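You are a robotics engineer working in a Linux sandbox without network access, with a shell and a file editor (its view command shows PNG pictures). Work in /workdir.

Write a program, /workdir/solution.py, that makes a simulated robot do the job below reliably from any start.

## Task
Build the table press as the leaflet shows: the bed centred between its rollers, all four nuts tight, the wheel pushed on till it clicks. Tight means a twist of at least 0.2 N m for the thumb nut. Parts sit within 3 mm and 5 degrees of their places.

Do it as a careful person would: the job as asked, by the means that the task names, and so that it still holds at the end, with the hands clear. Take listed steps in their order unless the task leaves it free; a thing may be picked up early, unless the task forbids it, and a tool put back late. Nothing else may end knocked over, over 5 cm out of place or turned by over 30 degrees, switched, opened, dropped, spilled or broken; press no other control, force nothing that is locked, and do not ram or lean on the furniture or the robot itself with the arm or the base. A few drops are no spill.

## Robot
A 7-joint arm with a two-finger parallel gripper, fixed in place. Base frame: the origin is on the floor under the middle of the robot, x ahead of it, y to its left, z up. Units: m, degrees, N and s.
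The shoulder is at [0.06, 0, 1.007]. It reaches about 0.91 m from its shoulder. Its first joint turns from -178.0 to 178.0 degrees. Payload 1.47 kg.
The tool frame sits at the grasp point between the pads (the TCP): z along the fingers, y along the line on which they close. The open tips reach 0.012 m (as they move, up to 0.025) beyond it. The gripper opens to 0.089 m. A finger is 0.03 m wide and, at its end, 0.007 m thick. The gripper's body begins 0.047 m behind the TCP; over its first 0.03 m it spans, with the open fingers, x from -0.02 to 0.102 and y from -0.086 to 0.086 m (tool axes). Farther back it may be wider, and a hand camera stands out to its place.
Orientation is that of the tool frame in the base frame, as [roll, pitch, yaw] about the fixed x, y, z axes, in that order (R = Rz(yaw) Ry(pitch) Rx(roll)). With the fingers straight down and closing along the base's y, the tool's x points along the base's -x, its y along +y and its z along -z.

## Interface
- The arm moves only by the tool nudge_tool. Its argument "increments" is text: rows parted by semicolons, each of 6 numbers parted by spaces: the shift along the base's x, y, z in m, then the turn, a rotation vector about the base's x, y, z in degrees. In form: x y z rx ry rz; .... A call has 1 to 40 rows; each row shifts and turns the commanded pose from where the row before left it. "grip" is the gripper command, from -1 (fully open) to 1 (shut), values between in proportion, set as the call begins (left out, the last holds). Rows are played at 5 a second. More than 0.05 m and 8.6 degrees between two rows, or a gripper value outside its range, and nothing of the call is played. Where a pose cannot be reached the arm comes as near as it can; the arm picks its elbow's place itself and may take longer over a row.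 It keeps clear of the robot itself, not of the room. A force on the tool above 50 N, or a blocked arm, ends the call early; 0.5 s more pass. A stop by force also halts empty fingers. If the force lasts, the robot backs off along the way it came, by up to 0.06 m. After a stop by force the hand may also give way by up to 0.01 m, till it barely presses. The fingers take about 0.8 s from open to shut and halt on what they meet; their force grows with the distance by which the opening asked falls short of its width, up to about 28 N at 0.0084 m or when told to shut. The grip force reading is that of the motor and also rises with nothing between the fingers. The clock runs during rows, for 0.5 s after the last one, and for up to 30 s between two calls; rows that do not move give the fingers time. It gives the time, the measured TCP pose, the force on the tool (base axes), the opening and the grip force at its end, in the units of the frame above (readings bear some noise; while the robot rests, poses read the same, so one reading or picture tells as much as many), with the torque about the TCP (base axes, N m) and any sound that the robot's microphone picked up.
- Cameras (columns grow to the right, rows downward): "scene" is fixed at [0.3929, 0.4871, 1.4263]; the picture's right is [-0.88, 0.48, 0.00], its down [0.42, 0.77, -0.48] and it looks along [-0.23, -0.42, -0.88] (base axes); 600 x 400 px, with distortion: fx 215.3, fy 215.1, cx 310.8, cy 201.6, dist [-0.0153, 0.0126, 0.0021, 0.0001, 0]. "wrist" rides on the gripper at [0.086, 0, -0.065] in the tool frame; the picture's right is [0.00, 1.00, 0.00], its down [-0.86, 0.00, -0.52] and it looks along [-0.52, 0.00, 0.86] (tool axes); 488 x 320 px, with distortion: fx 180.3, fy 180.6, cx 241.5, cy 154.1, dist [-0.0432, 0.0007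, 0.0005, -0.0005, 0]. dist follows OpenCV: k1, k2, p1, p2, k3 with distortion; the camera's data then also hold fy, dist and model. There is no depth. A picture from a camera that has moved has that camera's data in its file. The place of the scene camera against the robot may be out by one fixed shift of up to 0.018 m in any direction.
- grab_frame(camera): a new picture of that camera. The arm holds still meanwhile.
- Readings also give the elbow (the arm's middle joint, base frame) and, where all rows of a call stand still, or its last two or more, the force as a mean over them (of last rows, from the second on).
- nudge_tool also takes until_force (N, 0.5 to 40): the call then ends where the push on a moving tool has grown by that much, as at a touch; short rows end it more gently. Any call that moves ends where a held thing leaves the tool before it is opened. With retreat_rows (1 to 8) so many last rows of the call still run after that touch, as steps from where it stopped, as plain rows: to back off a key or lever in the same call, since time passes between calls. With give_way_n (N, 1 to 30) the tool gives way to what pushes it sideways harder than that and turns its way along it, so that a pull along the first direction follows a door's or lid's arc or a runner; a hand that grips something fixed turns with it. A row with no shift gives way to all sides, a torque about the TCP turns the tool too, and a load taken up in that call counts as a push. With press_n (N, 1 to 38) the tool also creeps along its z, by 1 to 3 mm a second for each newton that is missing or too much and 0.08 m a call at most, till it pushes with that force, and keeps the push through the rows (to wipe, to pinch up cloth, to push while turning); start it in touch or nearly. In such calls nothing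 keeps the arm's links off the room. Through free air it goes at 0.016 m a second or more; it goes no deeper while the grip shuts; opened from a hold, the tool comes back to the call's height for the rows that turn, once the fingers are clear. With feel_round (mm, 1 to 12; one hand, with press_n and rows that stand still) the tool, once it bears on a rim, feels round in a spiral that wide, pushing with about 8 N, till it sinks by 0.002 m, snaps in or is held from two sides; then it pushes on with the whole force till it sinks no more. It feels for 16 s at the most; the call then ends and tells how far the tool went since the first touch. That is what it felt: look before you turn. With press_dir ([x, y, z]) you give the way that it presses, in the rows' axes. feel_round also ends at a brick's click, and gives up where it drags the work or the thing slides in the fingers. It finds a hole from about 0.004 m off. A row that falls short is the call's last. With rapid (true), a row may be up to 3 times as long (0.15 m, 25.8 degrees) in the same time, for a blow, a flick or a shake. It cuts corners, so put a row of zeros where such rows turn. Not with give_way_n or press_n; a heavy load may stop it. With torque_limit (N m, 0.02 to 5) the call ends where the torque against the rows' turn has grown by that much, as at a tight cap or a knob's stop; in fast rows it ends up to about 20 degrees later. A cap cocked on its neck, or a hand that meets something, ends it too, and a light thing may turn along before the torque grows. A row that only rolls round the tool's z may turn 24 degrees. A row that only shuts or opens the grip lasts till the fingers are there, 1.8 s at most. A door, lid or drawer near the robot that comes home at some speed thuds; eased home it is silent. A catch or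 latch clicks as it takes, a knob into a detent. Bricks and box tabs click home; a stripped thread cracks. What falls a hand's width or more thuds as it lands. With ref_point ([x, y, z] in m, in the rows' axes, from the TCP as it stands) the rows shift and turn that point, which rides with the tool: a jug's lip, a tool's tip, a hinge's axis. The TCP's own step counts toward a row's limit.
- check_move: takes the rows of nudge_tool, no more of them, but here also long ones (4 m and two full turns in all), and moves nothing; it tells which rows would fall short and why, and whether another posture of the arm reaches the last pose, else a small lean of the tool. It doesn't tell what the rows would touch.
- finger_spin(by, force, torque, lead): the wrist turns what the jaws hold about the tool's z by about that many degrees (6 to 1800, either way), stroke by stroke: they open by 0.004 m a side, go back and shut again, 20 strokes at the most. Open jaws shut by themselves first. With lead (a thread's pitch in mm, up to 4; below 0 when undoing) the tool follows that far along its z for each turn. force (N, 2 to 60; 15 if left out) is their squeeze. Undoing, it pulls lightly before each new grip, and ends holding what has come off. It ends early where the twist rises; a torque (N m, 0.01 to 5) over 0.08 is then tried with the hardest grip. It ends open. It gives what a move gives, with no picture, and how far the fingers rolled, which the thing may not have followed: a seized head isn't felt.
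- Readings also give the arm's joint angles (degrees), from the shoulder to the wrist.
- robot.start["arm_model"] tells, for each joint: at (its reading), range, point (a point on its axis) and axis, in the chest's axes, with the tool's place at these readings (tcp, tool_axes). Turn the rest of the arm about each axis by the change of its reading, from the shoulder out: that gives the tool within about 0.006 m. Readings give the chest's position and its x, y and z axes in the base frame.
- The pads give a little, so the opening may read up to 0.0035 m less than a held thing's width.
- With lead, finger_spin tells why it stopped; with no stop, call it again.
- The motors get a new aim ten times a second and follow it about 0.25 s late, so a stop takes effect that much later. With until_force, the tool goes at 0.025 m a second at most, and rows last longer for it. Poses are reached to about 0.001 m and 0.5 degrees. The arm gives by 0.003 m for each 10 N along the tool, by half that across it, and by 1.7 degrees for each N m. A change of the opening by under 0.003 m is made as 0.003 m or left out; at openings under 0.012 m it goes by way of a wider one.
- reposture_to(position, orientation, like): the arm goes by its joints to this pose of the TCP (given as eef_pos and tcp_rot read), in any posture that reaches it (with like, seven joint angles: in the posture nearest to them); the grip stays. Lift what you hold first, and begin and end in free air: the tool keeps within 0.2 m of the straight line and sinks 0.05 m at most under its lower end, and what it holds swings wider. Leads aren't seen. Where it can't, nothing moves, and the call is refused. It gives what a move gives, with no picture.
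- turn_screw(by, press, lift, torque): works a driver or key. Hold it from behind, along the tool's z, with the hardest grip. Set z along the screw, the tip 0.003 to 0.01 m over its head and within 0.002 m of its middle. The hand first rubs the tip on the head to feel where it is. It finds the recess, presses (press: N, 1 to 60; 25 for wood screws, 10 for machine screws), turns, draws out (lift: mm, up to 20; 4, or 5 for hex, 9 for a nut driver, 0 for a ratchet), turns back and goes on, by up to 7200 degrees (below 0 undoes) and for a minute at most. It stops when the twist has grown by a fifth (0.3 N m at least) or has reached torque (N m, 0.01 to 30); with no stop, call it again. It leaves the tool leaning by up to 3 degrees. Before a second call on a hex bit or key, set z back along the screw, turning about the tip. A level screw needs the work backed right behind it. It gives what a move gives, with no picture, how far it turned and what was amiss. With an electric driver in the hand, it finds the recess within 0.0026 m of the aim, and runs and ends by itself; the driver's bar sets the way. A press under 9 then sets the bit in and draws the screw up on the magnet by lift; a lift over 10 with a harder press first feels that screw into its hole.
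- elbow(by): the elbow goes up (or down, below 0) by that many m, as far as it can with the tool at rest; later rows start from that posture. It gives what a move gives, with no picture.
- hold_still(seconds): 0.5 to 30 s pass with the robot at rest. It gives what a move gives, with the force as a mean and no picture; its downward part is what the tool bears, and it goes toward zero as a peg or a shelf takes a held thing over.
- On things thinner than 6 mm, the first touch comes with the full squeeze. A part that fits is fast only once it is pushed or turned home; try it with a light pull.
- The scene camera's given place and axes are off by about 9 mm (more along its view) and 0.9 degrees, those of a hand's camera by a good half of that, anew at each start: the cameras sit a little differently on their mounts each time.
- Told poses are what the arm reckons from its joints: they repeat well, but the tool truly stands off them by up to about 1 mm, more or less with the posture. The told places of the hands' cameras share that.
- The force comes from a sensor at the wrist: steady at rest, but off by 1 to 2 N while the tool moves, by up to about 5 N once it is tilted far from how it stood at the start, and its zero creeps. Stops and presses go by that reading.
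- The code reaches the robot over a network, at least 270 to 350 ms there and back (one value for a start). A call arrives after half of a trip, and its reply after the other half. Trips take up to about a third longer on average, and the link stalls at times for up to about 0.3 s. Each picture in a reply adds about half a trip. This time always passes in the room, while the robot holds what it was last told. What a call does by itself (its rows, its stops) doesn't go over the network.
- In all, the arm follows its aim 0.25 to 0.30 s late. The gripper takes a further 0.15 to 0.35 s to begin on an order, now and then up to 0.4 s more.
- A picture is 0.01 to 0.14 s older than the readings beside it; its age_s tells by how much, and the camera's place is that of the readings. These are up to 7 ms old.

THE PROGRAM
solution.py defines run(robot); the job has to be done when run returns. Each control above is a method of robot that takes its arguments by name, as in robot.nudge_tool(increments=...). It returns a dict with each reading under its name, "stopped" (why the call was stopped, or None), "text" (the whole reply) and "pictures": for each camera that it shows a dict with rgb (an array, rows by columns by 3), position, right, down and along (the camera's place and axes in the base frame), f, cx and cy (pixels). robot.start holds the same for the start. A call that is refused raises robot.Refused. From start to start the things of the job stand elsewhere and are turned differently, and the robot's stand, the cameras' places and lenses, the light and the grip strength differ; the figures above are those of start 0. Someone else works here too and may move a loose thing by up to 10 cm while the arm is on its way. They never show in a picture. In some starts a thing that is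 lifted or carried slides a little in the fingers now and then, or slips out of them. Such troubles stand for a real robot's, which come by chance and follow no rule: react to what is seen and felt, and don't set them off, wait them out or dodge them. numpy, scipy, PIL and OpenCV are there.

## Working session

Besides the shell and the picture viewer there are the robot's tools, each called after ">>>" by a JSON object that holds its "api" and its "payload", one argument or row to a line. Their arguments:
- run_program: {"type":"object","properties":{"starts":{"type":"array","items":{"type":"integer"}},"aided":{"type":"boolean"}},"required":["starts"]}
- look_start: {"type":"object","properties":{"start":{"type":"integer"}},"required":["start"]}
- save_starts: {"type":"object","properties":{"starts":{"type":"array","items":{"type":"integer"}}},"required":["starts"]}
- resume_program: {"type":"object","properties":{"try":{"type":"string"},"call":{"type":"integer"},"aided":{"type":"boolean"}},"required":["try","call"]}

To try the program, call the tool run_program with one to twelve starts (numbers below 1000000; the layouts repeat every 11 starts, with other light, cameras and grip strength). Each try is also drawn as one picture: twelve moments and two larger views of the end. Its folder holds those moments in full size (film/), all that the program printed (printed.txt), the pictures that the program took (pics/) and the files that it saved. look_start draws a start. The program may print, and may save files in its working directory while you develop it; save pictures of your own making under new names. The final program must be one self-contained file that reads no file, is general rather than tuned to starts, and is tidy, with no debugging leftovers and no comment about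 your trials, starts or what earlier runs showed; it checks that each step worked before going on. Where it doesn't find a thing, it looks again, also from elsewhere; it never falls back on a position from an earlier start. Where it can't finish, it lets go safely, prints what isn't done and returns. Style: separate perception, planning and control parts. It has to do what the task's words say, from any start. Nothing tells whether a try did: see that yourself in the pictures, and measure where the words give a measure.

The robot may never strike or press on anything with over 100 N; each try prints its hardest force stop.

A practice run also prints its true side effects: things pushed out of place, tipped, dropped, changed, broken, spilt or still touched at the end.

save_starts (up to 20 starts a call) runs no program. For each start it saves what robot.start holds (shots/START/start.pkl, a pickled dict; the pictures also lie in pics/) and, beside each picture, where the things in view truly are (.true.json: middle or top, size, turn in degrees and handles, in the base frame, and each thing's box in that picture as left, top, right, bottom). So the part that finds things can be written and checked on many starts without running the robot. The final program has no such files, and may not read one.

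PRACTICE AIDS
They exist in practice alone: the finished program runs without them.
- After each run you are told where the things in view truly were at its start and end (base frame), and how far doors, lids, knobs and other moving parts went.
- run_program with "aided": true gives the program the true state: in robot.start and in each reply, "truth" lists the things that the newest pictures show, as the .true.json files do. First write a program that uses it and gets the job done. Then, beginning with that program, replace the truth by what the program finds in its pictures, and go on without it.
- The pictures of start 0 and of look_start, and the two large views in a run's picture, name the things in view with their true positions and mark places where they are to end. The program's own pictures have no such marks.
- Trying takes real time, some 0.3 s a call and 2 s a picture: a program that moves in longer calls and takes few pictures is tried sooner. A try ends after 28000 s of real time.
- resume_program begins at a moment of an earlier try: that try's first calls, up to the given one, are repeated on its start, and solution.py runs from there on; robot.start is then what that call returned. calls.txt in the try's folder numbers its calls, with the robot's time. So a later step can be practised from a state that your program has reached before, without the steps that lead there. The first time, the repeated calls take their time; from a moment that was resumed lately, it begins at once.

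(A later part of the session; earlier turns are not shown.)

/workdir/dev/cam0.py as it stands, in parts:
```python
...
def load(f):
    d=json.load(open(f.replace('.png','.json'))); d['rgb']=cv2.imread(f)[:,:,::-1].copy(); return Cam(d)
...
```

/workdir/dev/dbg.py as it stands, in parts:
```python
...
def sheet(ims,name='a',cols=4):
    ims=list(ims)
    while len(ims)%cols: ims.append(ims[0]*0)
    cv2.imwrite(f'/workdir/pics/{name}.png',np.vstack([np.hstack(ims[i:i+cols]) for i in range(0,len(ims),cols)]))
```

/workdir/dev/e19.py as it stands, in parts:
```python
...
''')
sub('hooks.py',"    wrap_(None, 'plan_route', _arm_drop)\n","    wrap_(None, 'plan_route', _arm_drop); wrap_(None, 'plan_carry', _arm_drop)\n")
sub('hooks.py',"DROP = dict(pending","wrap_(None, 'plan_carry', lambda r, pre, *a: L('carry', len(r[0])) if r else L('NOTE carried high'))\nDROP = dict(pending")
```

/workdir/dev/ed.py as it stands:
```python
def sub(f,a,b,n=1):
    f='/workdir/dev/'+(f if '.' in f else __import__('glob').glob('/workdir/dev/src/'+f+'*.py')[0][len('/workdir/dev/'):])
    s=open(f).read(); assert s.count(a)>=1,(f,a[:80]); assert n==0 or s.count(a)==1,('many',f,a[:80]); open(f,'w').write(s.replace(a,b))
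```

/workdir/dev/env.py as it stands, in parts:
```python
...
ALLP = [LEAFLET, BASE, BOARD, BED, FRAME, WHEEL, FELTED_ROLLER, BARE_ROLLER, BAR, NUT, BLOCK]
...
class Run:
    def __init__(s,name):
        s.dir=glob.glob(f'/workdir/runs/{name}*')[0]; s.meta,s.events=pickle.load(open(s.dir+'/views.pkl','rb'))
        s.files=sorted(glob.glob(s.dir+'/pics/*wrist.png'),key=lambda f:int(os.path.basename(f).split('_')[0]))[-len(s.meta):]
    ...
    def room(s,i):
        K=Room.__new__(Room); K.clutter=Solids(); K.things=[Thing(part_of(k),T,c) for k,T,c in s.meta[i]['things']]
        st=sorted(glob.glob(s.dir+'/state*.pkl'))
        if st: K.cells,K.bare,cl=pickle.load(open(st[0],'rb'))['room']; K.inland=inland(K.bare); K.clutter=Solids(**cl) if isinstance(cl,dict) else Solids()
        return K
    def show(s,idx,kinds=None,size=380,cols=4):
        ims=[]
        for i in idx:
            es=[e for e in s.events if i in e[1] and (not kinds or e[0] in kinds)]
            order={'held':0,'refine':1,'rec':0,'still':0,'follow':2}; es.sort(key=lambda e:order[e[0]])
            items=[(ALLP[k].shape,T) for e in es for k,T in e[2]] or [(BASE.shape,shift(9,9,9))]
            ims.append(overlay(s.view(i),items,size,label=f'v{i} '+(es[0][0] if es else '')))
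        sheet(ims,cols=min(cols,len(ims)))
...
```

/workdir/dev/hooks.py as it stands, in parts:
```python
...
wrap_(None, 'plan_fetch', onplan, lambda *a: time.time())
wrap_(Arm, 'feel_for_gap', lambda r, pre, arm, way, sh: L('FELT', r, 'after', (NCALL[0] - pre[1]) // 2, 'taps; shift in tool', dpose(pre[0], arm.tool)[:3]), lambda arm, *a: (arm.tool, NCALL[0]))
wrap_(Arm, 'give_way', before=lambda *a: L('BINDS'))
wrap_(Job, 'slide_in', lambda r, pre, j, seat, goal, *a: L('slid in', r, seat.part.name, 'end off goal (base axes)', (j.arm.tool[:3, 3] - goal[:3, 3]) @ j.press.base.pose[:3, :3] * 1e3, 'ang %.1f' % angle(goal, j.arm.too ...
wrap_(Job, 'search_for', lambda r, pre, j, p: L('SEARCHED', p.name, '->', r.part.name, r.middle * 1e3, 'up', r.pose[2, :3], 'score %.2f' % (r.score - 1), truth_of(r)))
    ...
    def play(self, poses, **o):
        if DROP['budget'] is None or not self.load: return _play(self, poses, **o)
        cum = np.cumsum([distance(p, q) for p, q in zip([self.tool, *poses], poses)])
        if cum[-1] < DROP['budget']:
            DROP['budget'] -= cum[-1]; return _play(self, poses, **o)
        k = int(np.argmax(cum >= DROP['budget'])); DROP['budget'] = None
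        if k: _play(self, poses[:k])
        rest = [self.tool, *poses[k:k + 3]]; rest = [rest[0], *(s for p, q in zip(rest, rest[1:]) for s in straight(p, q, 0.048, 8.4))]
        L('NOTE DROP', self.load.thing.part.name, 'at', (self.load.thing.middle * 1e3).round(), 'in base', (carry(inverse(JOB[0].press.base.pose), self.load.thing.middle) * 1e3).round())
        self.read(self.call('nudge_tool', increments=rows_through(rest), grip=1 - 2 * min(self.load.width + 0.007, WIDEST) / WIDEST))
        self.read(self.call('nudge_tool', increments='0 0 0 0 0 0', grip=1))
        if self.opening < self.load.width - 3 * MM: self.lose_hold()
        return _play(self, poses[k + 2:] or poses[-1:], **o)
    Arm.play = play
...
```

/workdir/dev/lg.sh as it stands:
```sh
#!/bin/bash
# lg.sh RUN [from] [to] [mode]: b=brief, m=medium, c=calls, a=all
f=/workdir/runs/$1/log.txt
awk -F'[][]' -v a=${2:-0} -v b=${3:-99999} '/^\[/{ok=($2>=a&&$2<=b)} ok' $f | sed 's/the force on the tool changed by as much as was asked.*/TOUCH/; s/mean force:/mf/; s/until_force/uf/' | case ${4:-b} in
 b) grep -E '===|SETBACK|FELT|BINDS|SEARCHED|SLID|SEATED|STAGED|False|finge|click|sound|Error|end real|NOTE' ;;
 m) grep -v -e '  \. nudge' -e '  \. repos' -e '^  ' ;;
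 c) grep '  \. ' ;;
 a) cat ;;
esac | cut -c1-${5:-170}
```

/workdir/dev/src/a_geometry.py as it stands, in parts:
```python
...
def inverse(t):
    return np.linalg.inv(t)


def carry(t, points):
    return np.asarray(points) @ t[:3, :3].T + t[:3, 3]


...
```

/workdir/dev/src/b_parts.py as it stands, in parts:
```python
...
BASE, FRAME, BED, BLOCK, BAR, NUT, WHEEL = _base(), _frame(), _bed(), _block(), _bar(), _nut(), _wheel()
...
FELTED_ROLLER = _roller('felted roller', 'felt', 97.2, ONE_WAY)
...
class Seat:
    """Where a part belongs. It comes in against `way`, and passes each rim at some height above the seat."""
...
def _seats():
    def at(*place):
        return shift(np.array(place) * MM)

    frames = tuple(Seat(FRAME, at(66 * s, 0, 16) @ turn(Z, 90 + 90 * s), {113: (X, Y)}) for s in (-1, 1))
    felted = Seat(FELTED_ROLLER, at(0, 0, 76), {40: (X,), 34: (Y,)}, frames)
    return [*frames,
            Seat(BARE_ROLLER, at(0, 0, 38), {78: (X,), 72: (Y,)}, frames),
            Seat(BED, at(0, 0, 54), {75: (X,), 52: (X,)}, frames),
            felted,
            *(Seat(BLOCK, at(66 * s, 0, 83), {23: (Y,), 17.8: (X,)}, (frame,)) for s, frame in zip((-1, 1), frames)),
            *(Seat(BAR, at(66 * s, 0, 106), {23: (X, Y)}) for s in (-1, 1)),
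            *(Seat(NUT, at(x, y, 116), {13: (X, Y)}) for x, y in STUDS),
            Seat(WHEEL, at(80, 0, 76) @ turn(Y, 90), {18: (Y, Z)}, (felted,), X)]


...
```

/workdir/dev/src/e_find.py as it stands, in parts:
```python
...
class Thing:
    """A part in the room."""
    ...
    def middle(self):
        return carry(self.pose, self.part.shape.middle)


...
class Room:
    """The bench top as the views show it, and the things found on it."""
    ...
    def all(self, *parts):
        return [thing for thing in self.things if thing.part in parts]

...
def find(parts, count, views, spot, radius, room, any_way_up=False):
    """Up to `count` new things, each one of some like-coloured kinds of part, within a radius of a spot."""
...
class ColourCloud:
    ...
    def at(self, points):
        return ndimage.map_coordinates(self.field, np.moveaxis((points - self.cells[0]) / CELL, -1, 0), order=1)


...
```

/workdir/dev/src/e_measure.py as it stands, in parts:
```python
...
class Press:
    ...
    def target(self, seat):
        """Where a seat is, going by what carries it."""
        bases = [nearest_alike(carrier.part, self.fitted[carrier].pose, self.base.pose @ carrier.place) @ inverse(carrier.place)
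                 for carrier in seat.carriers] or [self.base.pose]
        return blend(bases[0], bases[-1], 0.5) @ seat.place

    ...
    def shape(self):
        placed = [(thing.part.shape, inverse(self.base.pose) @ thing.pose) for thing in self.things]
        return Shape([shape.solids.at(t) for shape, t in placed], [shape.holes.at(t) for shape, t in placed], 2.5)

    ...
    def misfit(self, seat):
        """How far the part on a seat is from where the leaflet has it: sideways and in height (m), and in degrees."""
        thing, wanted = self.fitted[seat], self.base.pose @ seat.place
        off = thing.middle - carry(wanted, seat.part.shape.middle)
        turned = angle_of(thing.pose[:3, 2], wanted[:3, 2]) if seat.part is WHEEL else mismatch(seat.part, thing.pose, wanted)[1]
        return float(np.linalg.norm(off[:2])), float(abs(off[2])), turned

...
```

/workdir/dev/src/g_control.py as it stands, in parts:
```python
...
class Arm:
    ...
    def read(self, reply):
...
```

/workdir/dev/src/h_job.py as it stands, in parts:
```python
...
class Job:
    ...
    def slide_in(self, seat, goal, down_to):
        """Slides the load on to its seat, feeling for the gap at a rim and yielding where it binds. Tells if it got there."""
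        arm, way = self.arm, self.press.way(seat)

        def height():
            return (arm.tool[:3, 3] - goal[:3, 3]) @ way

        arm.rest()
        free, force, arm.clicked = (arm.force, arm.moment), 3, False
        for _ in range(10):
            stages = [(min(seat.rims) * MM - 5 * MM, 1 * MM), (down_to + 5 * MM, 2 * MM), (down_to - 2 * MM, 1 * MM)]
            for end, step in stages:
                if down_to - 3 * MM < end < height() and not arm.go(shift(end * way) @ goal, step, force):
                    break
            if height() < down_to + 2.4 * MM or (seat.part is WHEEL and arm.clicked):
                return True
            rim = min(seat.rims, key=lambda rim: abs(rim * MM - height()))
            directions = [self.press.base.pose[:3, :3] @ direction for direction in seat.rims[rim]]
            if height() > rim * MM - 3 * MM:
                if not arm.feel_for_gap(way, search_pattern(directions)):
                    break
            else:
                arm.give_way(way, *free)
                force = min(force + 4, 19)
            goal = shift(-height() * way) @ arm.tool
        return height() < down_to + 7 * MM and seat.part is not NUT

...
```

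```bash
cd /workdir/dev; python3 - <<'E'
from env import *
for n in ['024_start2','024_start28','024_start8','022_start22']:
    R=Run(n); fs=sorted(glob.glob(R.dir+'/pics/*wrist.png')); print(n,len(R.meta),len(fs),R.meta[0]['call'],R.meta[-1]['call'],[os.path.basename(f) for f in R.files[:2]+R.files[-2:]])
E
for r in $(ls ../runs | grep -E '^02[0-4]'); do n=$(grep -n '=== seat 13' ../runs/$r/log.txt | head -1 | cut -d: -f1); [ -n "$n" ] && echo "$r: $(tail -n +$n ../runs/$r/log.txt | grep -E 'refine felted|SETBACK|FELT|SEATED|BINDS' | sed -E 's/refine felted roller v[0-9,]+ sup/R/; s/off .*-> //; s/ +/ /g; s/after//; s/taps; shift in tool//' | head -8 | cut -c1-60| tr '\n' ';')"; done
```

```text
024_start2 384 385 3 1347 ['004_wrist.png', '006_wrist.png', '1419_wrist.png', '1423_wrist.png']
024_start28 397 398 3 1443 ['003_wrist.png', '006_wrist.png', '1518_wrist.png', '1520_wrist.png']
024_start8 447 448 3 1545 ['004_wrist.png', '006_wrist.png', '1621_wrist.png', '1623_wrist.png']
022_start22 293 294 3 744 ['004_wrist.png', '006_wrist.png', '806_wrist.png', '810_wrist.png']
022_start25: [560] R 0.00 [ 1.24 -0.74 0.95] ang 0.2;[562] R 0.00 [ 1.32 -0.75 1.07] ang 0.2;[579] SEATED star wheel [0.5 0.1 0.7] ang 0.3;
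022_start28: [593] SETBACK the star wheel slipped out of the fingers;[631] SETBACK no grasp suits the star wheel;[646] SETBACK no grasp suits the star wheel;[662] SETBACK no grasp suits the star wheel;[677] SETBACK no grasp suits the star wheel;[692] SETBACK no grasp suits the star wheel;[707] SETBACK no grasp suits the star wheel;[708] SETBACK 7 tries in a row have failed;
022_start32: [556] R 0.00 [-0.17 0.92 1.7 ] ang 0.5;[558] R 0.04 [-0.2 0.93 1.77] ang 0.5;[574] SEATED star wheel [-1.3 0.8 -0.5] ang 0.3;
023_start1: [1979] SETBACK the star wheel slipped out of the fingers;[2038] SETBACK the press is not to be found;[2075] SETBACK the press is not to be found;[2112] SETBACK the press is not to be found;[2113] SETBACK 4 tries in a row have failed;[2150] SETBACK the press is not to be found;[2189] SETBACK the press is not to be found;[2226] SETBACK the press is not to be found;
023_start24: [1011] SETBACK the star wheel slipped out of the fingers;[1109] SETBACK the press has been moved;[1149] SETBACK the press has been moved;[1195] SETBACK the press is not to be found;[1196] SETBACK 4 tries in a row have failed;[1231] SETBACK the press is not to be found;[1267] SETBACK the press is not to be found;[1303] SETBACK the press is not to be found;
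023_start3: [1591] SETBACK the star wheel slipped out of the fingers;[1650] SETBACK the press is not to be found;[1686] SETBACK the press is not to be found;[1724] SETBACK the press is not to be found;[1725] SETBACK 4 tries in a row have failed;[1757] SETBACK the press is not to be found;[1792] SETBACK the press is not to be found;[1825] SETBACK the press is not to be found;
023_start4: [1591] SETBACK the star wheel slipped out of the fingers;[1674] SETBACK the arm fell short;[1675] SETBACK the robot refused a move (it found no way the;[1676] SETBACK the arm fell short;[1702] SETBACK the star wheel is not to be found;[1738] SETBACK the press is not to be found;[1772] SETBACK the press is not to be found;[1773] SETBACK 4 tries in a row have failed;
023_start6: [806] SETBACK the star wheel slipped out of the fingers;[884] R 0.00 [0.37 0.3 2.03] ang 0.1;[886] R 0.00 [0.99 0. 2.8 ] ang 0.1;[927] SETBACK the press is not to be found;[962] SETBACK the press is not to be found;[997] SETBACK the press is not to be found;[1031] SETBACK the press is not to be found;[1032] SETBACK 4 tries in a row have failed;
024_start10: [1395] SETBACK the star wheel slipped out of the fingers;[1402] SETBACK the star wheel is not to be seen on its seat;[1483] R 0.23 [-0.27 0.29 0.93] ang 0.4;[1485] R 0.46 [-0.27 0.47 1.08] ang 0.3;[1488] BINDS;[1503] SEATED star wheel [-1.1 0.8 0.5] ang 0.9;
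024_start2: [1314] SETBACK the star wheel slipped out of the fingers;[1399] R 0.33 [-0.73 -2.32 3.9 ] ang 1.6;[1401] R 0.78 [-0.74 -2.03 4.15] ang 1.4;[1472] FELT False  34  [-0.45 -2.56 0.79];[1475] R 0.83 [-0.74 -2.11 4.48] ang 1.3;[1477] R 0.55 [-0.76 -2.28 5.32] ang 1.2;[1548] FELT False  34  [-0.23 -2.56 0.37];[1549] SETBACK the star wheel does not go on to its seat;
024_start22: [1242] SETBACK the star wheel slipped out of the fingers;[1321] R 0.30 [ 1.62 -0.11 1.78] ang 0.2;[1323] R 0.10 [ 1.62 -0.11 1.83] ang 0.2;[1328] FELT True  1  [-1.18 -1.15 2.32];[1341] SEATED star wheel [-0.8 0.7 0.5] ang 1.0;
024_start23: [1634] SETBACK the star wheel slipped out of the fingers;[1687] R 0.70 [-0.49 1.44 1.43] ang 0.5;[1689] R 0.70 [-0.44 1.39 1.43] ang 0.5;[1692] BINDS;[1707] SEATED star wheel [-0.9 0.8 -0. ] ang 0.8;
024_start25: [1196] SETBACK the star wheel slipped out of the fingers;[1203] SETBACK the star wheel is not to be seen on its seat;[1303] SETBACK no clear way for the hand;[1373] SETBACK no clear way for the hand;[1406] SETBACK no clear way for the hand;[1408] SETBACK no clear way for the hand;[1428] SETBACK the star wheel is not to be found;[1481] SETBACK no clear way for the hand;
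024_start28: [1253] SETBACK the star wheel slipped out of the fingers;[1329] SETBACK the press has been moved;[1333] SETBACK the star wheel slipped out of the fingers;[1415] R 0.00 [-0.05 0.67 2.02] ang 0.3;[1417] R 0.00 [-0.05 0.67 2.02] ang 0.3;[1428] FELT True  4  [-3.03 0.57 1.14];[1439] SEATED star wheel [-0.9 0.9 0.1] ang 0.4;grep: ../runs/021_start2/log.txt: No such file or directory
```

```bash
cd /workdir/dev; python3 - <<'E'
from ed import sub
sub('env.py',"s.dir=glob.glob(f'/workdir/runs/{name}*')[0];","s.dir=(glob.glob(f'/workdir/runs/{name}') or glob.glob(f'/workdir/runs/{name}*'))[0];")
sub('hooks.py',"poses[k + 2:] or poses[-1:]","list(poses[k + 2:]) or list(poses[-1:])")
E
./lg.sh 024_start2 1385 1410 m 200; grep -E 'refine felted' ../runs/024_start2/log.txt | cut -c1-130 | head -12; python3 - <<'E'
import json
for t in json.load(open('/workdir/runs/024_start2/truth.json')) if __import__('os').path.exists('/workdir/runs/024_start2/truth.json') else []: print(t)
E
ls /workdir/runs/024_start2 /workdir/runs/022_start25
```

```text
[1390] still_there v388 [-0.39 -0.25 -0.05 -0.09 -0.13 -0.1 ]
[1396] held v389 sup 0.68 n 155  d [0.01 0.1  0.43] [-0.09 -0.11 -0.02]
[1396] carry 55
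[1399] held v390 sup 0.67 n 162  d [-0.05 -0.21 -0.08] [-0.17 -0.92 -0.08]
[1399] follow v390 True [ 1.63 -2.78 -0.02 -0.19 -0.05  1.09] z 739.8
[1399] refine felted roller v390 sup 0.33 off [-0.71 -1.89  3.19] -> [-0.73 -2.32  3.9 ] ang 1.6
[1401] held v391 sup 0.67 n 162  d [-0.02 -0.26 -0.03] [-0.04 -0.93 -0.09]
[1401] follow v391 True [-0.1   0.82  0.68  0.17  0.2  -0.33] z 740.5
[1401] refine felted roller v391 sup 0.78 off [-0.73 -2.32  3.9 ] -> [-0.74 -2.03  4.15] ang 1.4
[467] refine felted roller v133,134 sup 0.58 off [ 0.24 -1.39  2.17] -> [-0.71 -1.89  3.19] ang 1.5
[467] refine felted roller v133,134 sup 0.58 off [ 0.24 -1.39  0.9 ] -> [-0.73 -1.88  2.92] ang 1.4
[1399] refine felted roller v390 sup 0.33 off [-0.71 -1.89  3.19] -> [-0.73 -2.32  3.9 ] ang 1.6
[1401] refine felted roller v391 sup 0.78 off [-0.73 -2.32  3.9 ] -> [-0.74 -2.03  4.15] ang 1.4
[1475] refine felted roller v392 sup 0.83 off [-0.74 -2.03  4.15] -> [-0.74 -2.11  4.48] ang 1.3
[1477] refine felted roller v393 sup 0.55 off [-0.74 -2.11  4.48] -> [-0.76 -2.28  5.32] ang 1.2
[1589] refine felted roller v403 sup 0.69 off [-0.76 -2.28  5.32] -> [-0.77 -2.46  5.97] ang 1.0
[1591] refine felted roller v404 sup 0.74 off [-0.77 -2.46  5.97] -> [-0.78 -2.7   6.54] ang 1.0
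[1681] refine felted roller v419 sup 0.13 off [-0.78 -2.7   6.54] -> [-0.77 -2.57  6.48] ang 1.1
[1683] refine felted roller v420 sup 0.03 off [-0.77 -2.57  6.48] -> [-0.77 -2.61  6.57] ang 1.1
[1757] refine felted roller v421 sup 0.05 off [-0.77 -2.61  6.57] -> [-0.77 -2.61  6.61] ang 1.1
[1759] refine felted roller v422 sup 0.35 off [-0.77 -2.61  6.61] -> [-0.77 -2.93  6.91] ang 1.0
/workdir/runs/022_start25:
calls.txt
film
film.png
log.txt
pics
printed.txt
solution.py
state0.pkl
state1.pkl
state10.pkl
state11.pkl
state12.pkl
state13.pkl
state2.pkl
state3.pkl
state4.pkl
state5.pkl
state6.pkl
state7.pkl
state8.pkl
state9.pkl
views.pkl

/workdir/runs/024_start2:
calls.txt
film
film.png
log.txt
pics
printed.txt
solution.py
state0.pkl
state1.pkl
state10.pkl
state11.pkl
state12.pkl
state13.pkl
state2.pkl
state3.pkl
state4.pkl
state5.pkl
state6.pkl
state7.pkl
state8.pkl
state9.pkl
views.pkl
```

```bash
cd /workdir/dev; python3 - <<'E'
from env import *
R=Run('024_start2'); R.show([133,134,390,391,392,393,403,404],kinds=['refine'],size=380)
E
```

```text
(no output)
```

View /workdir/pics/a.png

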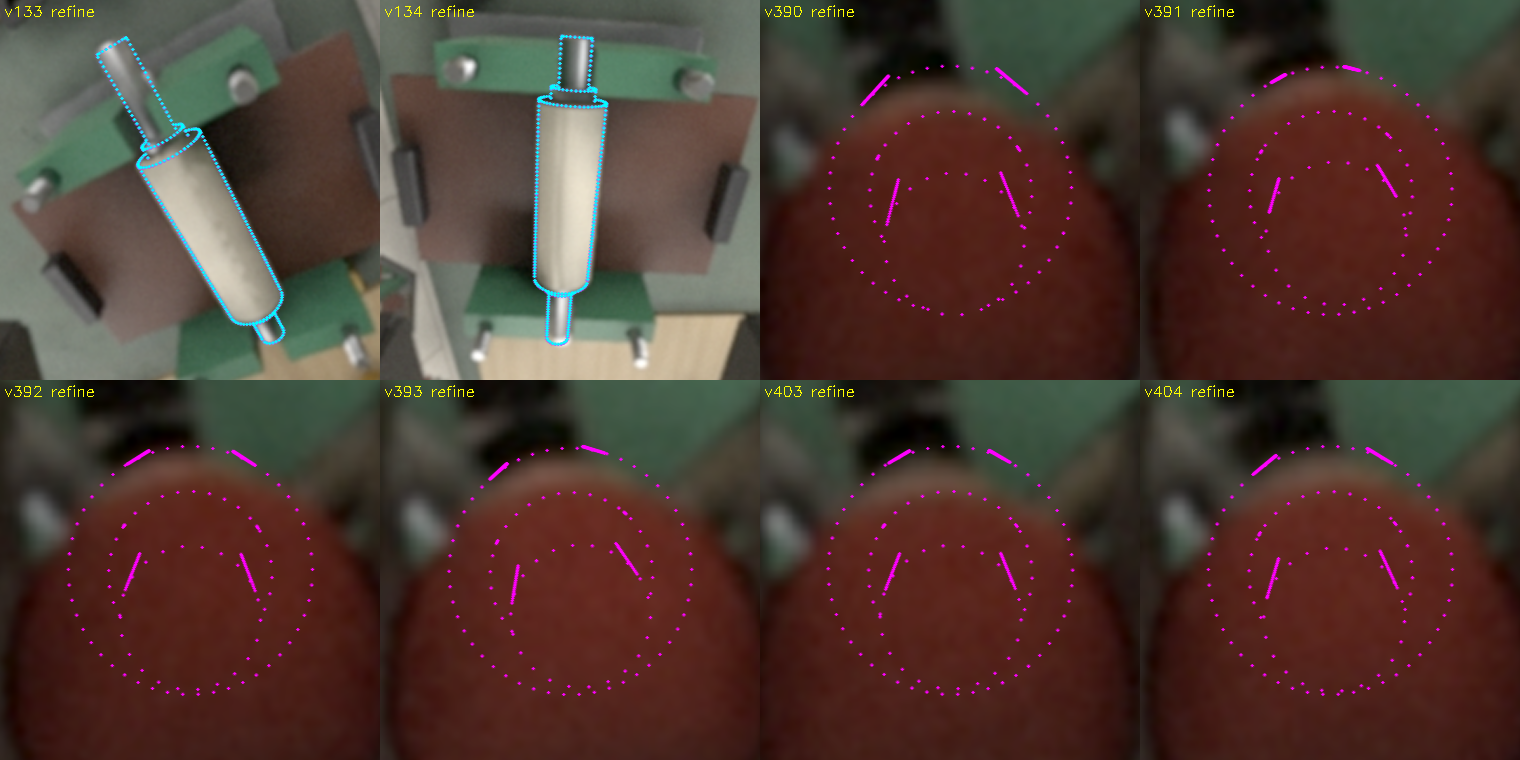

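```bash
cd /workdir/dev; cat > t38.py <<'E'
from env import *
import re
np.set_printoptions(precision=1)
for d in sorted(glob.glob('/workdir/runs/0[12]*')):
    if not os.path.exists(d+'/log.txt') or not os.path.exists(d+'/views.pkl'): continue
    L=open(d+'/log.txt').read()
    m=re.findall(r'\[(\d+)\] slid in True star wheel.*',L)
    if not m or 'SEATED star wheel' not in L: continue
    c=int(m[-1]); R=Run(os.path.basename(d))
    i=next(k for k,v in enumerate(R.meta) if v['call']>c)
    try: K=R.room(i)
    except Exception as e: 
        K=Room.__new__(Room); K.things=[Thing(ALLP[k],T,c) for k,T,c in R.meta[i]['things'] if isinstance(k,int)]
    B=inverse(K.all(BASE)[0].pose); W=B@K.all(WHEEL)[0].pose; F=max((B@t.pose for t in K.all(FRAME)),key=lambda T:T[0,3]); Ro=B@K.all(FELTED_ROLLER)[0].pose
    Bl=max((B@t.pose for t in K.all(BLOCK)),key=lambda T:T[0,3])
    print(os.path.basename(d),'wheel',(carry(W,[0,0,0.01])-[.09,0,.076])*1e3,'frame',(carry(F,[0,0,.06])-[.066,0,.076])*1e3,'roller',(carry(Ro,[.09,0,0])-[.09,0,.076])*1e3,'block',(Bl[:3,3]-[.066,0,.083])*1e3, 'FELT' if 'FELT' in L[L.find('=== seat 13'):] else '')
E
python3 t38.py; grep -E 'SEATED (felted|bare)' ../runs/02[234]*/log.txt | sed 's/.*runs.//; s/.log.txt:[^ ]* SEATED//; s/ roller//; s/_start/_/' | awk '{printf "%s; ", $0}' | sed 's/  */ /g' | cut -c1-2600
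```

```text
019_start3 wheel [-0.8 -0.9  1.1] frame [-0.7 -0.9  1.1] roller [-0.5 -1.1  1.2] block [ 0.4 -0.9  1.1] 
019_start4 wheel [-2.3  0.1  1.1] frame [ 0.1 -0.1  0.5] roller [-0.8  0.7  1.1] block [-1.1 -0.4  0.6] 
019_start5 wheel [-3.2 -0.2  0.6] frame [0.  0.1 1.3] roller [-1.4 -0.1  0.8] block [-0.3  0.7  1. ] 
019_start7 wheel [ 1.2 -0.3  1.3] frame [ 0.7 -0.6  0.8] roller [ 0.7 -0.2  1.3] block [ 1.9 -0.7  0.2] 
019_start8 wheel [-0.3  0.3  0.4] frame [-0.3  0.1  0.4] roller [-0.7  0.3  0.6] block [0.1 1.1 0.4] 
019_start9 wheel [-2.5 -0.3  0.4] frame [-0.6 -0.2  1.3] roller [-0.8  0.2  0.2] block [-0.2  0.3  1. ] 
022_start25 wheel [ 0.4 -0.4  1.1] frame [-0.  -0.2  1.1] roller [ 1.3 -0.6  0.6] block [ 0.7 -0.4  0.2] 
022_start32 wheel [-2.2  1.3  1.7] frame [-0.6  1.   1.6] roller [-0.2  1.7  1.8] block [0.1 0.2 1. ] 
024_start10 wheel [-1.1  0.9  0.9] frame [-0.   0.2  0.7] roller [-0.3  0.7  1.3] block [0.8 0.4 0.9] 
024_start22 wheel [0.1 0.9 1. ] frame [0.3 0.5 1.3] roller [1.6 0.2 2. ] block [ 1.1 -1.   1.4] FELT
024_start23 wheel [-1.1  0.6  0.2] frame [0.3 0.2 0.8] roller [-0.4  1.2  0.7] block [0.7 0.5 0.9] 
024_start28 wheel [-0.6  0.4  1.4] frame [-0.1  0.1  1. ] roller [-0.1  0.8  1.6] block [0.7 0.1 1. ] FELT
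022_24 bare [-1.5 -1. 1. ] ang 1.1; 022_24 felted [ 0. -0.4 2.3] ang 0.7; 022_25 bare [ 1.1 -0.1 -0.1] ang 0.2; 022_25 felted [ 1.2 -0.7 0.8] ang 0.2; 022_28 bare [ 0.4 -0. 0.5] ang 0.1; 022_28 felted [-0.6 0.6 1.7] ang 0.2; 022_32 bare [-0.8 1.3 0.7] ang 0.4; 022_32 felted [-0.1 0.9 1.8] ang 0.5; 023_1 bare [-0.4 -0. 0.7] ang 0.3; 023_1 felted [ 0.7 -0. 2.2] ang 0.4; 023_24 bare [-0.5 -0.9 1.1] ang 0.6; 023_24 felted [-0.3 -0.3 2.5] ang 0.3; 023_3 bare [-0.7 -1. 0.4] ang 0.9; 023_4 bare [-0.8 0.7 0.2] ang 0.3; 023_4 felted [-0.4 -0.4 1.3] ang 0.6; 023_6 bare [ 1.3 -0.3 0.6] ang 0.5; 023_6 felted [0. 0.5 1.2] ang 0.1; 024_10 bare [-0.2 0.6 -0.1] ang 0.4; 024_10 felted [-0.3 0.2 0.8] ang 0.4; 024_2 bare [ 0.8 -2. 0.9] ang 0.4; 024_2 felted [-0.7 -1.9 3.2] ang 1.5; 024_23 bare [-0.8 1.1 0.9] ang 0.2; 024_23 felted [-0.5 1.4 1.5] ang 0.5; 024_25 bare [ 0.9 -0.7 0.6] ang 0.5; 024_25 felted [-0.6 -0.7 1.5] ang 0.3; 024_28 bare [ 0.5 -0.2 0.5] ang 0.3; 024_28 felted [-0.1 0.7 2. ] ang 0.3; 024_8 bare [-0.5 1.1 -0.5] ang 0.3; 
```

```bash
cd /workdir/dev; grep -E 'calibrate|refine side frame|SEATED|slid in' ../runs/024_start2/log.txt | sed -E 's/end off goal \(base axes\)//; s/ +/ /g' | cut -c1-120 | head -36
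```

```text
[19] calibrate sup 0.52 v0,1,2,3,4,5,6,7,8 [-1.02 7.22 1.54 -0.29 -0.12 -0.17] [515.96 424.28 740.02] 131.13412292395975
[37] calibrate sup 0.58 v11,12,13,14,15,16 [-2.35 5.27 1.58 -0.59 0.2 -0.67] [516.52 424.35 740.2 ] 131.67436682943404
[124] slid in True side frame [-0.5 -0.29 0.28] ang 0.7
[133] refine side frame v40,41 sup 0.64 off [-0.28 -0.42 0.74] -> [-0.06 -0.85 0.87] ang 0.4
[133] refine side frame v40,41 sup 0.64 off [-0.28 -0.42 0.03] -> [-0.08 -0.84 0.83] ang 0.4
[133] SEATED side frame [-0.1 -0.8 0.9] ang 0.4
[203] slid in True side frame [-0.14 -0.72 1.36] ang 0.4
[212] refine side frame v58,59 sup 0.68 off [-0.06 -0.59 1.35] -> [ 0.09 -1. 1.04] ang 0.7
[212] refine side frame v58,59 sup 0.68 off [-0.06 -0.59 0.99] -> [ 0.09 -1.01 1.03] ang 0.7
[212] SEATED side frame [ 0.1 -1. 1. ] ang 0.7
[284] refine side frame v81 sup 0.33 off [-0.06 -0.85 0.87] -> [-0.17 -1.36 0.84] ang 0.4
[284] refine side frame v81 sup 0.78 off [ 0.09 -1. 1.04] -> [ 0.09 -0.96 1.03] ang 0.5
[286] refine side frame v82 sup 0.51 off [-0.17 -1.36 0.84] -> [-0.35 -1.89 0.88] ang 0.4
[286] refine side frame v82 sup 0.77 off [ 0.09 -0.96 1.03] -> [ 0.08 -0.95 0.99] ang 0.5
[291] slid in True bare roller [ 0.47 -0.08 -0.2 ] ang 0.2
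[301] SEATED bare roller [ 0.8 -2. 0.9] ang 0.4
[370] refine side frame v106 sup 0.52 off [-0.35 -1.89 0.88] -> [-0.22 -1.73 0.8 ] ang 0.3
[370] refine side frame v106 sup 0.00 off [ 0.08 -0.95 0.99] -> [ 0.08 -0.95 0.99] ang 0.5
[372] refine side frame v107 sup 0.56 off [-0.22 -1.73 0.8 ] -> [-0.07 -1.57 0.68] ang 0.2
[372] refine side frame v107 sup 0.00 off [ 0.08 -0.95 0.99] -> [ 0.08 -0.95 0.99] ang 0.5
[377] slid in True bed [ 0.37 -0.44 -0.89] ang 0.2
[386] SEATED bed [-0.1 0.3 -0. ] ang 0.4
[453] refine side frame v131 sup 0.00 off [-0.07 -1.57 0.68] -> [-0.07 -1.57 0.68] ang 0.2
[453] refine side frame v131 sup 0.76 off [ 0.08 -0.95 0.99] -> [ 0.13 -1.01 1.03] ang 0.4
[455] refine side frame v132 sup 0.14 off [-0.07 -1.57 0.68] -> [-0.09 -1.57 0.71] ang 0.2
[455] refine side frame v132 sup 0.79 off [ 0.13 -1.01 1.03] -> [ 0.14 -1.2 1.11] ang 0.3
[460] slid in True felted roller [ 0.18 -0.12 1.29] ang 0.4
[467] SEATED felted roller [-0.7 -1.9 3.2] ang 1.5
[618] refine side frame v172 sup 0.63 off [-0.09 -1.57 0.71] -> [ 0.05 -1.61 0.84] ang 0.4
[620] refine side frame v173 sup 0.66 off [ 0.05 -1.61 0.84] -> [ 0.1 -1.72 0.97] ang 0.5
[630] slid in True bearing block [ 0.09 -0.19 1.99] ang 0.2
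[637] SEATED bearing block [ 0. -1.2 1.2] ang 3.6
[739] refine side frame v204 sup 0.66 off [ 0.14 -1.2 1.11] -> [ 0.17 -1.24 1.22] ang 0.5
[741] refine side frame v205 sup 0.67 off [ 0.17 -1.24 1.22] -> [ 0.16 -1.26 1.32] ang 0.5
[749] slid in True bearing block [-0.3 0.81 -0.48] ang 0.5
[756] SEATED bearing block [-0.1 -0.5 1.2] ang 3.2
```

```bash
cd /workdir/dev; for r in $(ls ../runs | grep -E '^0(19|2[0-4])'); do f=../runs/$r/log.txt; [ -f $f ] && grep -h -B1 -E 'heard.*(snap|click)' $f | sed -E 's/the force on the tool changed by as much as was asked.*heard/TOUCH heard/; s/until_force/uf/; s/ M \[[^]]*\]//; s/ +/ /g; s/j3.*j7 -?[0-9]+//; s/\] F/] F/' | cut -c1-130 | sed "s/^/$r /" | sed -E 's/t[0-9]+ \[[^]]*\]//'; done; ./lg.sh 024_start2 1588 1625 a 150 | sed -E 's/ M \[[^]]*\]//; s/ +/ /g' | head -24
```

```text
019_star slid in True star wheel end off goal (base axes) [1.27 0.8 0.28] ang 0.2
019_star . nudge 11 {'uf': 4} t1372 [487.6 414.4 829.2] F [ 1.1 0.1 -2.7] w28.1  heard: snap | stopped in row 7: the force on the too
019_star slid in True star wheel end off goal (base axes) [ 0.4 -0.11 0.28] ang 0.2
019_star . nudge 10 {'uf': 4} t1098 [415.2 251.4 825. ] F [ 0. -1.8 -0.8] w28.0  heard: snap | stopped in row 5: the force on the too
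019_star slid in True star wheel end off goal (base axes) [ 1.11 -0.55 0.29] ang 0.4
019_star . nudge 11 {'uf': 4} t1509 [364.8 329.5 824.4] F [-1.2 -0.8 -2.9] w28.1  heard: snap | stopped in row 8: the force on the to
019_star slid in True star wheel end off goal (base axes) [ 1.64 -0.11 -0.18] ang 0.3
019_star . nudge 11 {'uf': 4} t1373 [449.8 358.1 826.7] F [ 0.1 0.3 -0.8] w27.9  heard: snap | stopped in row 4: the force on the too
019_star slid in True star wheel end off goal (base axes) [ 2.11 -0.24 0.56] ang 0.4
019_star . nudge 12 {'uf': 4} t1424 [425.4 345.6 826.1] F [-0.2 -0.4 -1.3] w28.1  heard: snap | stopped in row 5: the force on the to
019_star slid in True star wheel end off goal (base axes) [ 1.45 0.04 -0.22] ang 0.2
019_star . nudge 11 {'uf': 4} t1179 [345.7 384.7 823.5] F [-0.4 1.5 1. ] w27.9  heard: snap | stopped in row 7: the force on the tool
022_star slid in True star wheel end off goal (base axes) [0.95 0.21 0.27] ang 0.2
022_star . nudge 10 {'uf': 4} t2245 [487.6 411. 825.3] F [-0.1 1.4 -1.1] w28.0  heard: snap | stopped in row 6: the force on the tool
022_star slid in True star wheel end off goal (base axes) [ 0.87 -0.56 0.29] ang 0.3
022_star . nudge 10 {'uf': 4} t2186 [544.3 243.1 820.4] F [-1.9 -2.1 -0.3] w28.1  heard: snap | stopped in row 8: the force on the to
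023_star . nudge 4 {'uf': 3} t2833 [490. 393.4 829.6] F [ 0.1 0.7 -1.2] w27.7  
023_star . nudge 8 {'uf': 3} t2836 [484.8 392.9 829.3] F [ 2. 1.1 -1.1] w27.7  heard: snap | stopped in row 8: the force on the tool 
024_star slid in True star wheel end off goal (base axes) [ 1.13 0.58 -0.09] ang 0.4
024_star . nudge 11 {'uf': 4} t5064 [543.9 240.9 820.8] F [ 2.9 -1.5 -2.3] w27.9  heard: snap | stops so far: 2 | stopped in row 7: 
024_star slid in True star wheel end off goal (base axes) [ 0.69 1.42 -0.98] ang 0.4
024_star . nudge 10 {'uf': 4} t4574 [522.4 389.1 820.4] F [-1.1 -1.5 -1.7] w28.1  heard: snap | stopped in row 7: the force on the t
024_star slid in True star wheel end off goal (base axes) [ 0.72 -0.49 -0.42] ang 0.2
024_star . nudge 10 {'uf': 4} t5871 [310.3 188.6 818.4] F [-2.5 -0.5 0.2] w28.1  heard: snap | stopped in row 6: the force on the to
024_star slid in True star wheel end off goal (base axes) [ 0.79 -0.36 -0.94] ang 0.6
024_star . nudge 10 {'uf': 4} t5013 [483.7 391.5 830.8] F [ 1. 1.3 -1. ] w28.1  heard: snap | stopped in row 6: the force on the too
[1588] . nudge 9 {'uf': 12} t5274 [423. 528. 828.] F [ 0.8 -1.2 2.1] w27.9 j3 25 j7 -32 mf [0.88, -1.24, 2.09] | stops so far: 1
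[1589] held v403 sup 0.67 n 157 d [-0.6 0.04 -0.88] [ 0.02 -0.84 -0.09]
[1589] follow v403 True [ 2.08 -2.6 0.2 -0.1 -0.1 1.26] z 740.3
[1589] refine felted roller v403 sup 0.69 off [-0.76 -2.28 5.32] -> [-0.77 -2.46 5.97] ang 1.0
[1590] . nudge 2 {'uf': 4} t5276 [423.3 529.2 827.6] F [ 1.1 -1.3 1.9] w27.9 j3 25 j7 -32 stops so far: 1
[1591] held v404 sup 0.65 n 161 d [-0.51 0.07 -0.77] [ 0.05 -1.05 0.06]
[1591] follow v404 True [ 0.11 -0.65 0.08 -0.08 0.05 0.29] z 740.3
[1591] refine felted roller v404 sup 0.74 off [-0.77 -2.46 5.97] -> [-0.78 -2.7 6.54] ang 1.0
[1592] . nudge 3 {'uf': 4} t5278 [426.2 526.6 828.2] F [ 0.8 -1.1 2.1] w27.9 j3 25 j7 -32 stops so far: 1
[1593] . nudge 4 {} t5280 [426.1 526.7 828.1] F [ 0.7 -1.2 2. ] w27.9 j3 25 j7 -32 mf [0.73, -1.18, 2.0] | stops so far: 1
[1594] . nudge 10 {'uf': 3} t5283 [430.1 521.1 827.8] F [-0.4 0.9 2.2] w27.9 j3 25 j7 -32 stops so far: 1
[1595] . nudge 5 {'uf': 3} t5284 [429.9 520.7 827.9] F [ 0.2 -0.4 2.4] w27.9 j3 25 j7 -31 stops so far: 1 | stopped in row 3: TO
[1595] BINDS
[1596] . nudge 4 {} t5286 [429.9 520.7 827.8] F [ 0.7 -1.3 2.1] w27.9 j3 25 j7 -31 mf [0.55, -1.16, 2.18] | stops so far: 1
[1597] . nudge 2 {} t5287 [429.9 520.7 827.8] F [ 0.9 -1.3 2. ] w27.9 j3 25 j7 -31 stops so far: 1
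[1598] . nudge 3 {'uf': 7} t5289 [430.1 520.8 827.8] F [-1.3 0.7 2.2] w27.9 j3 25 j7 -31 stops so far: 1
[1599] . nudge 5 {'uf': 7} t5291 [429.5 520. 828.3] F [ 0.3 -0.8 2.6] w27.9 j3 25 j7 -31 stops so far: 1 | stopped in row 5: TO
[1599] BINDS
[1600] . nudge 4 {} t5292 [429.5 520. 828. ] F [ 0.5 -1.1 2.4] w27.9 j3 25 j7 -31 mf [0.57, -0.91, 2.41] | stops so far: 1
[1601] . nudge 2 {} t5294 [429.5 520.1 828. ] F [ 0.8 -1. 2.3] w27.9 j3 25 j7 -31 stops so far: 1
[1602] . nudge 3 {'uf': 11} t5295 [429.5 520. 828. ] F [-0.5 0.6 2.1] w27.9 j3 25 j7 -31 stops so far: 1
[1603] . nudge 5 {'uf': 11} t5297 [429.2 519.6 828.5] F [-3.9 6.9 2.1] w27.9 j3 25 j7 -31 stops so far: 1
[1604] . nudge 15 {'uf': 11} t5300 [428.8 519.1 828.3] F [ 0.1 -0.8 2.3] w27.9 j3 25 j7 -31 stops so far: 1 | stopped in row 12:
[1604] BINDS
```

```bash
cd /workdir/dev; python3 - <<'E'
from ed import sub
sub('b_',"""    felted = Seat(FELTED_ROLLER, at(0, 0, 76), {40: (X,), 34: (Y,)}, frames)
""","")
sub('b_',"            felted,\n","            Seat(FELTED_ROLLER, at(0, 0, 76), {40: (X,), 34: (Y,)}, frames),\n")
sub('b_',"{18: (Y, Z)}, (felted,), X)]","{18: (Y, Z)}, frames[1:], X)]")
sub('e_m',"""        return float(np.linalg.norm(off[:2])), float(abs(off[2])), turned""",
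"""        height = thing.middle[2] - carry(self.target(seat), seat.part.shape.middle)[2]
        return float(np.linalg.norm(off[:2])), float(abs(height)), turned""")
sub('h_',"force = min(force + 4, 19)","force = min(force + 4, 11 if seat.part is WHEEL else 19)")
E
./lg.sh 024_start8 1105 1135 m 175 | sed -E 's/ +/ /g'; echo; ./lg.sh 024_start23 1462 1480 m 175| sed -E 's/ +/ /g'
```

```text
[1105] still_there v324 [ 0.29 0.02 0.18 -0. -0.05 0. ]
[1111] held v325 sup 0.85 n 70 d [-0.03 -0.02 0.07] [0.02 0.01 0. ]
[1111] carry 21
[1113] held v326 sup 0.77 n 71 d [-0.03 -0. 0.06] [-0.04 0.01 -0. ]
[1113] follow v326 True [ 0.02 -0.92 0.45 -0.26 -0.13 0.09] z 740.1
[1115] held v327 sup 0.75 n 71 d [ 0.01 -0.04 0.05] [ 0.08 -0. 0. ]
[1115] follow v327 True [ 0.29 0.09 -0.06 -0.03 -0.11 -0.04] z 740.0
[1119] slid in True thumb nut end off goal (base axes) [ 0.32 0.18 13.24] ang 0.2
[1120] . finge 1 {'by': 400, 'force': 15, 'torque': 0.35, 'lead': np.float64(1.6)} t3721 [488.4 345.7 896.9] F [-0.1 -0.3 1.5] M [ 0.05 -0.01 -0.05] w0.0 j3 -18 j7 8 mf [-0
[1126] follow v328,329 True [ 0.1 0.78 -0.18 0.5 0.07 0.01] z 739.8
[1126] refine thumb nut v328,329 sup 0.23 off [ 0. -0. 0.] -> [ 1.52 -0.36 -2.08] ang 7.2
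[1126] refine thumb nut v328,329 sup 0.19 off [ 0. -0. -1.] -> [ 1.09 -0.52 -2.18] ang 6.1
[1126] SETBACK the thumb nut is not to be seen on its seat
[1131] follow v330,331 True [-0.02 0.1 -0.08 -0.09 -0.04 0.03] z 739.8
[1131] refine thumb nut v330,331 sup 0.23 off [-0.73 -0.54 -0.06] -> [ 0.53 -0.13 -1.18] ang 10.1
[1131] refine thumb nut v330,331 sup 0.23 off [-0.73 -0.54 -0.06] -> [ 0.53 -0.13 -1.18] ang 10.1
[1131] SETBACK the thumb nut is not to be seen on its seat
[1135] follow v332,333 True [-0.17 0.04 -0.03 -0.04 0.18 -0.11] z 739.7

[1463] held v412 sup 0.65 n 75 d [-0.08 -0.1 -0.06] [0.05 0.04 0. ]
[1463] follow v412 True [ 0.8 0.8 0.18 0.3 -0.16 -0.09] z 739.8
[1465] held v413 sup 0.67 n 75 d [-0.22 -0.09 -0.12] [0.15 0.03 0. ]
[1465] follow v413 True [-0.46 -0.38 -0.08 -0.06 0.1 0.13] z 739.7
[1469] slid in True thumb nut end off goal (base axes) [-0.53 -0.85 14.14] ang 0.5
[1470] . finge 1 {'by': 400, 'force': 15, 'torque': 0.35, 'lead': np.float64(1.6)} t5113 [393.3 351.8 893.6] F [-1.5 0.7 0.5] M [-0.06 -0.17 0. ] w0.0 j3 22 j7 -20 mf [-
[1476] follow v414,415 True [-0.03 -0.2 0.38 -0.28 -0.01 -0.31] z 740.1
[1476] refine thumb nut v414,415 sup 0.13 off [ 0. -0. -0.] -> [ 1.3 0.58 -1.33] ang 3.6
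[1476] refine thumb nut v414,415 sup 0.13 off [ 0. -0. -2.] -> [ 1.35 0.35 -2.15] ang 2.7
[1476] SETBACK the thumb nut is not to be seen on its seat
```

```bash
cd /workdir/dev; ./lg.sh 024_start8 1116 1122 c 420 | sed -E 's/ +/ /g'; ./lg.sh 024_start8 1275 1280 a 420 | sed -E 's/ +/ /g' | tail -5;  ./lg.sh 024_start23 1467 1470 c 420 | sed -E 's/ +/ /g'; grep -h "finge" ../runs/02[234]*/log.txt ../runs/019*/log.txt | grep -v SETBACK | grep -o ' w[0-9]*\.' | sort | uniq -c
python3 - <<'E'
from env import *
R=Run('024_start8'); ims=[]
for i in (326,327,328,329): ims.append(cv2.resize(cv2.imread(R.files[i]),None,fx=1.5,fy=1.5))
sheet(ims,cols=2)
E
```

```text
[1116] . nudge 4 {'uf': 4} t3693 [483.1 354. 900.3] F [ 0. -0.3 1.4] M [ 0.04 0. -0.04] w26.2 j3 -4 j7 -98 
[1117] . nudge 4 {} t3694 [483.1 354.1 900.4] F [-0.1 -0.1 1.5] M [ 0.02 -0.01 -0.04] w26.2 j3 -4 j7 -98 mf [-0.13, -0.17, 1.33]
[1118] . nudge 2 {'uf': 3} t3696 [483.3 354.1 899.2] F [-0.4 -0.4 1.4] M [ 0.07 -0.05 -0.03] w26.2 j3 -4 j7 -98 
[1119] . nudge 8 {'uf': 3} t3698 [483.2 353.7 896.1] F [-0.2 -0.6 1.1] M [ 0.06 -0.01 -0.03] w26.2 j3 -4 j7 -98 stopped in row 7: TOUCH
[1120] . finge 1 {'by': 400, 'force': 15, 'torque': 0.35, 'lead': np.float64(1.6)} t3721 [488.4 345.7 896.9] F [-0.1 -0.3 1.5] M [ 0.05 -0.01 -0.05] w0.0 j3 -18 j7 8 mf [-0.19, -0.21, 1.51] | heard: thud | fingers rolled: 290.0 | strokes: 2 | stopped: the grip shut on nothing
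[1121] . nudge 12 {'uf': 12} t3724 [487.3 345.6 947.2] F [ 0. -0.2 1.3] M [ 0.03 0.01 -0.04] w0.0 j3 -18 j7 9 
[1122] . nudge 19 {} t3729 [482.7 325. 919.7] F [-0.2 -0.5 1.4] M [ 0.07 -0.03 -0.03] w0.0 j3 -9 j7 -64 
[1277] . nudge 4 {} t4282 [422.3 412.3 906.1] F [-0.1 0. 0.8] M [ 0.01 0. -0.03] w26.2 j3 14 j7 -55 mf [-0.23, 0.03, 0.92]
[1278] . nudge 8 {'uf': 3} t4284 [422.2 412.4 903.6] F [-0.8 -0.4 1.3] M [ 0.03 -0.01 -0.05] w26.2 j3 14 j7 -55 stopped in row 6: TOUCH
[1278] slid in True thumb nut end off goal (base axes) [-0.11 0.07 14.35] ang 0.3
[1279] . finge 1 {'by': 400, 'force': 15, 'torque': 0.35, 'lead': np.float64(1.6)} t4306 [422. 412.2 900.6] F [0.1 0. 1.5] M [-0.01 0.02 -0.03] w0.0 j3 13 j7 -15 mf [0.01, 0.02, 1.49] | fingers rolled: 220.0 | strokes: 2 | stopped: the grip shut on nothing
[1280] . nudge 11 {'uf': 12} t4309 [421.8 411.5 951.7] F [-0.2 0.4 1.6] M [-0.05 -0.02 -0.03] w0.0 j3 13 j7 -15 
[1467] . nudge 4 {} t5087 [393. 351.7 900.3] F [-1.4 0.5 -0.2] M [-0.07 -0.21 0.01] w27.0 j3 26 j7 -90 mf [-1.37, 0.56, -0.3]
[1468] . nudge 2 {'uf': 3} t5088 [392.9 351.5 900.1] F [-1.4 0.6 -0.4] M [-0.06 -0.2 -0.01] w27.0 j3 26 j7 -91 
[1469] . nudge 9 {'uf': 3} t5090 [392.4 352.9 897.1] F [-1.6 0.5 0.5] M [-0.09 -0.21 -0.01] w27.0 j3 26 j7 -90 stopped in row 6: TOUCH
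[1470] . finge 1 {'by': 400, 'force': 15, 'torque': 0.35, 'lead': np.float64(1.6)} t5113 [393.3 351.8 893.6] F [-1.5 0.7 0.5] M [-0.06 -0.17 0. ] w0.0 j3 22 j7 -20 mf [-1.55, 0.77, 0.47] | heard: thud | fingers rolled: 250.0 | strokes: 2 | stopped: the grip shut on nothing
      4  w0.
      3  w37.
     38  w38.
     14  w39.
     30  w40.
      2  w41.
```

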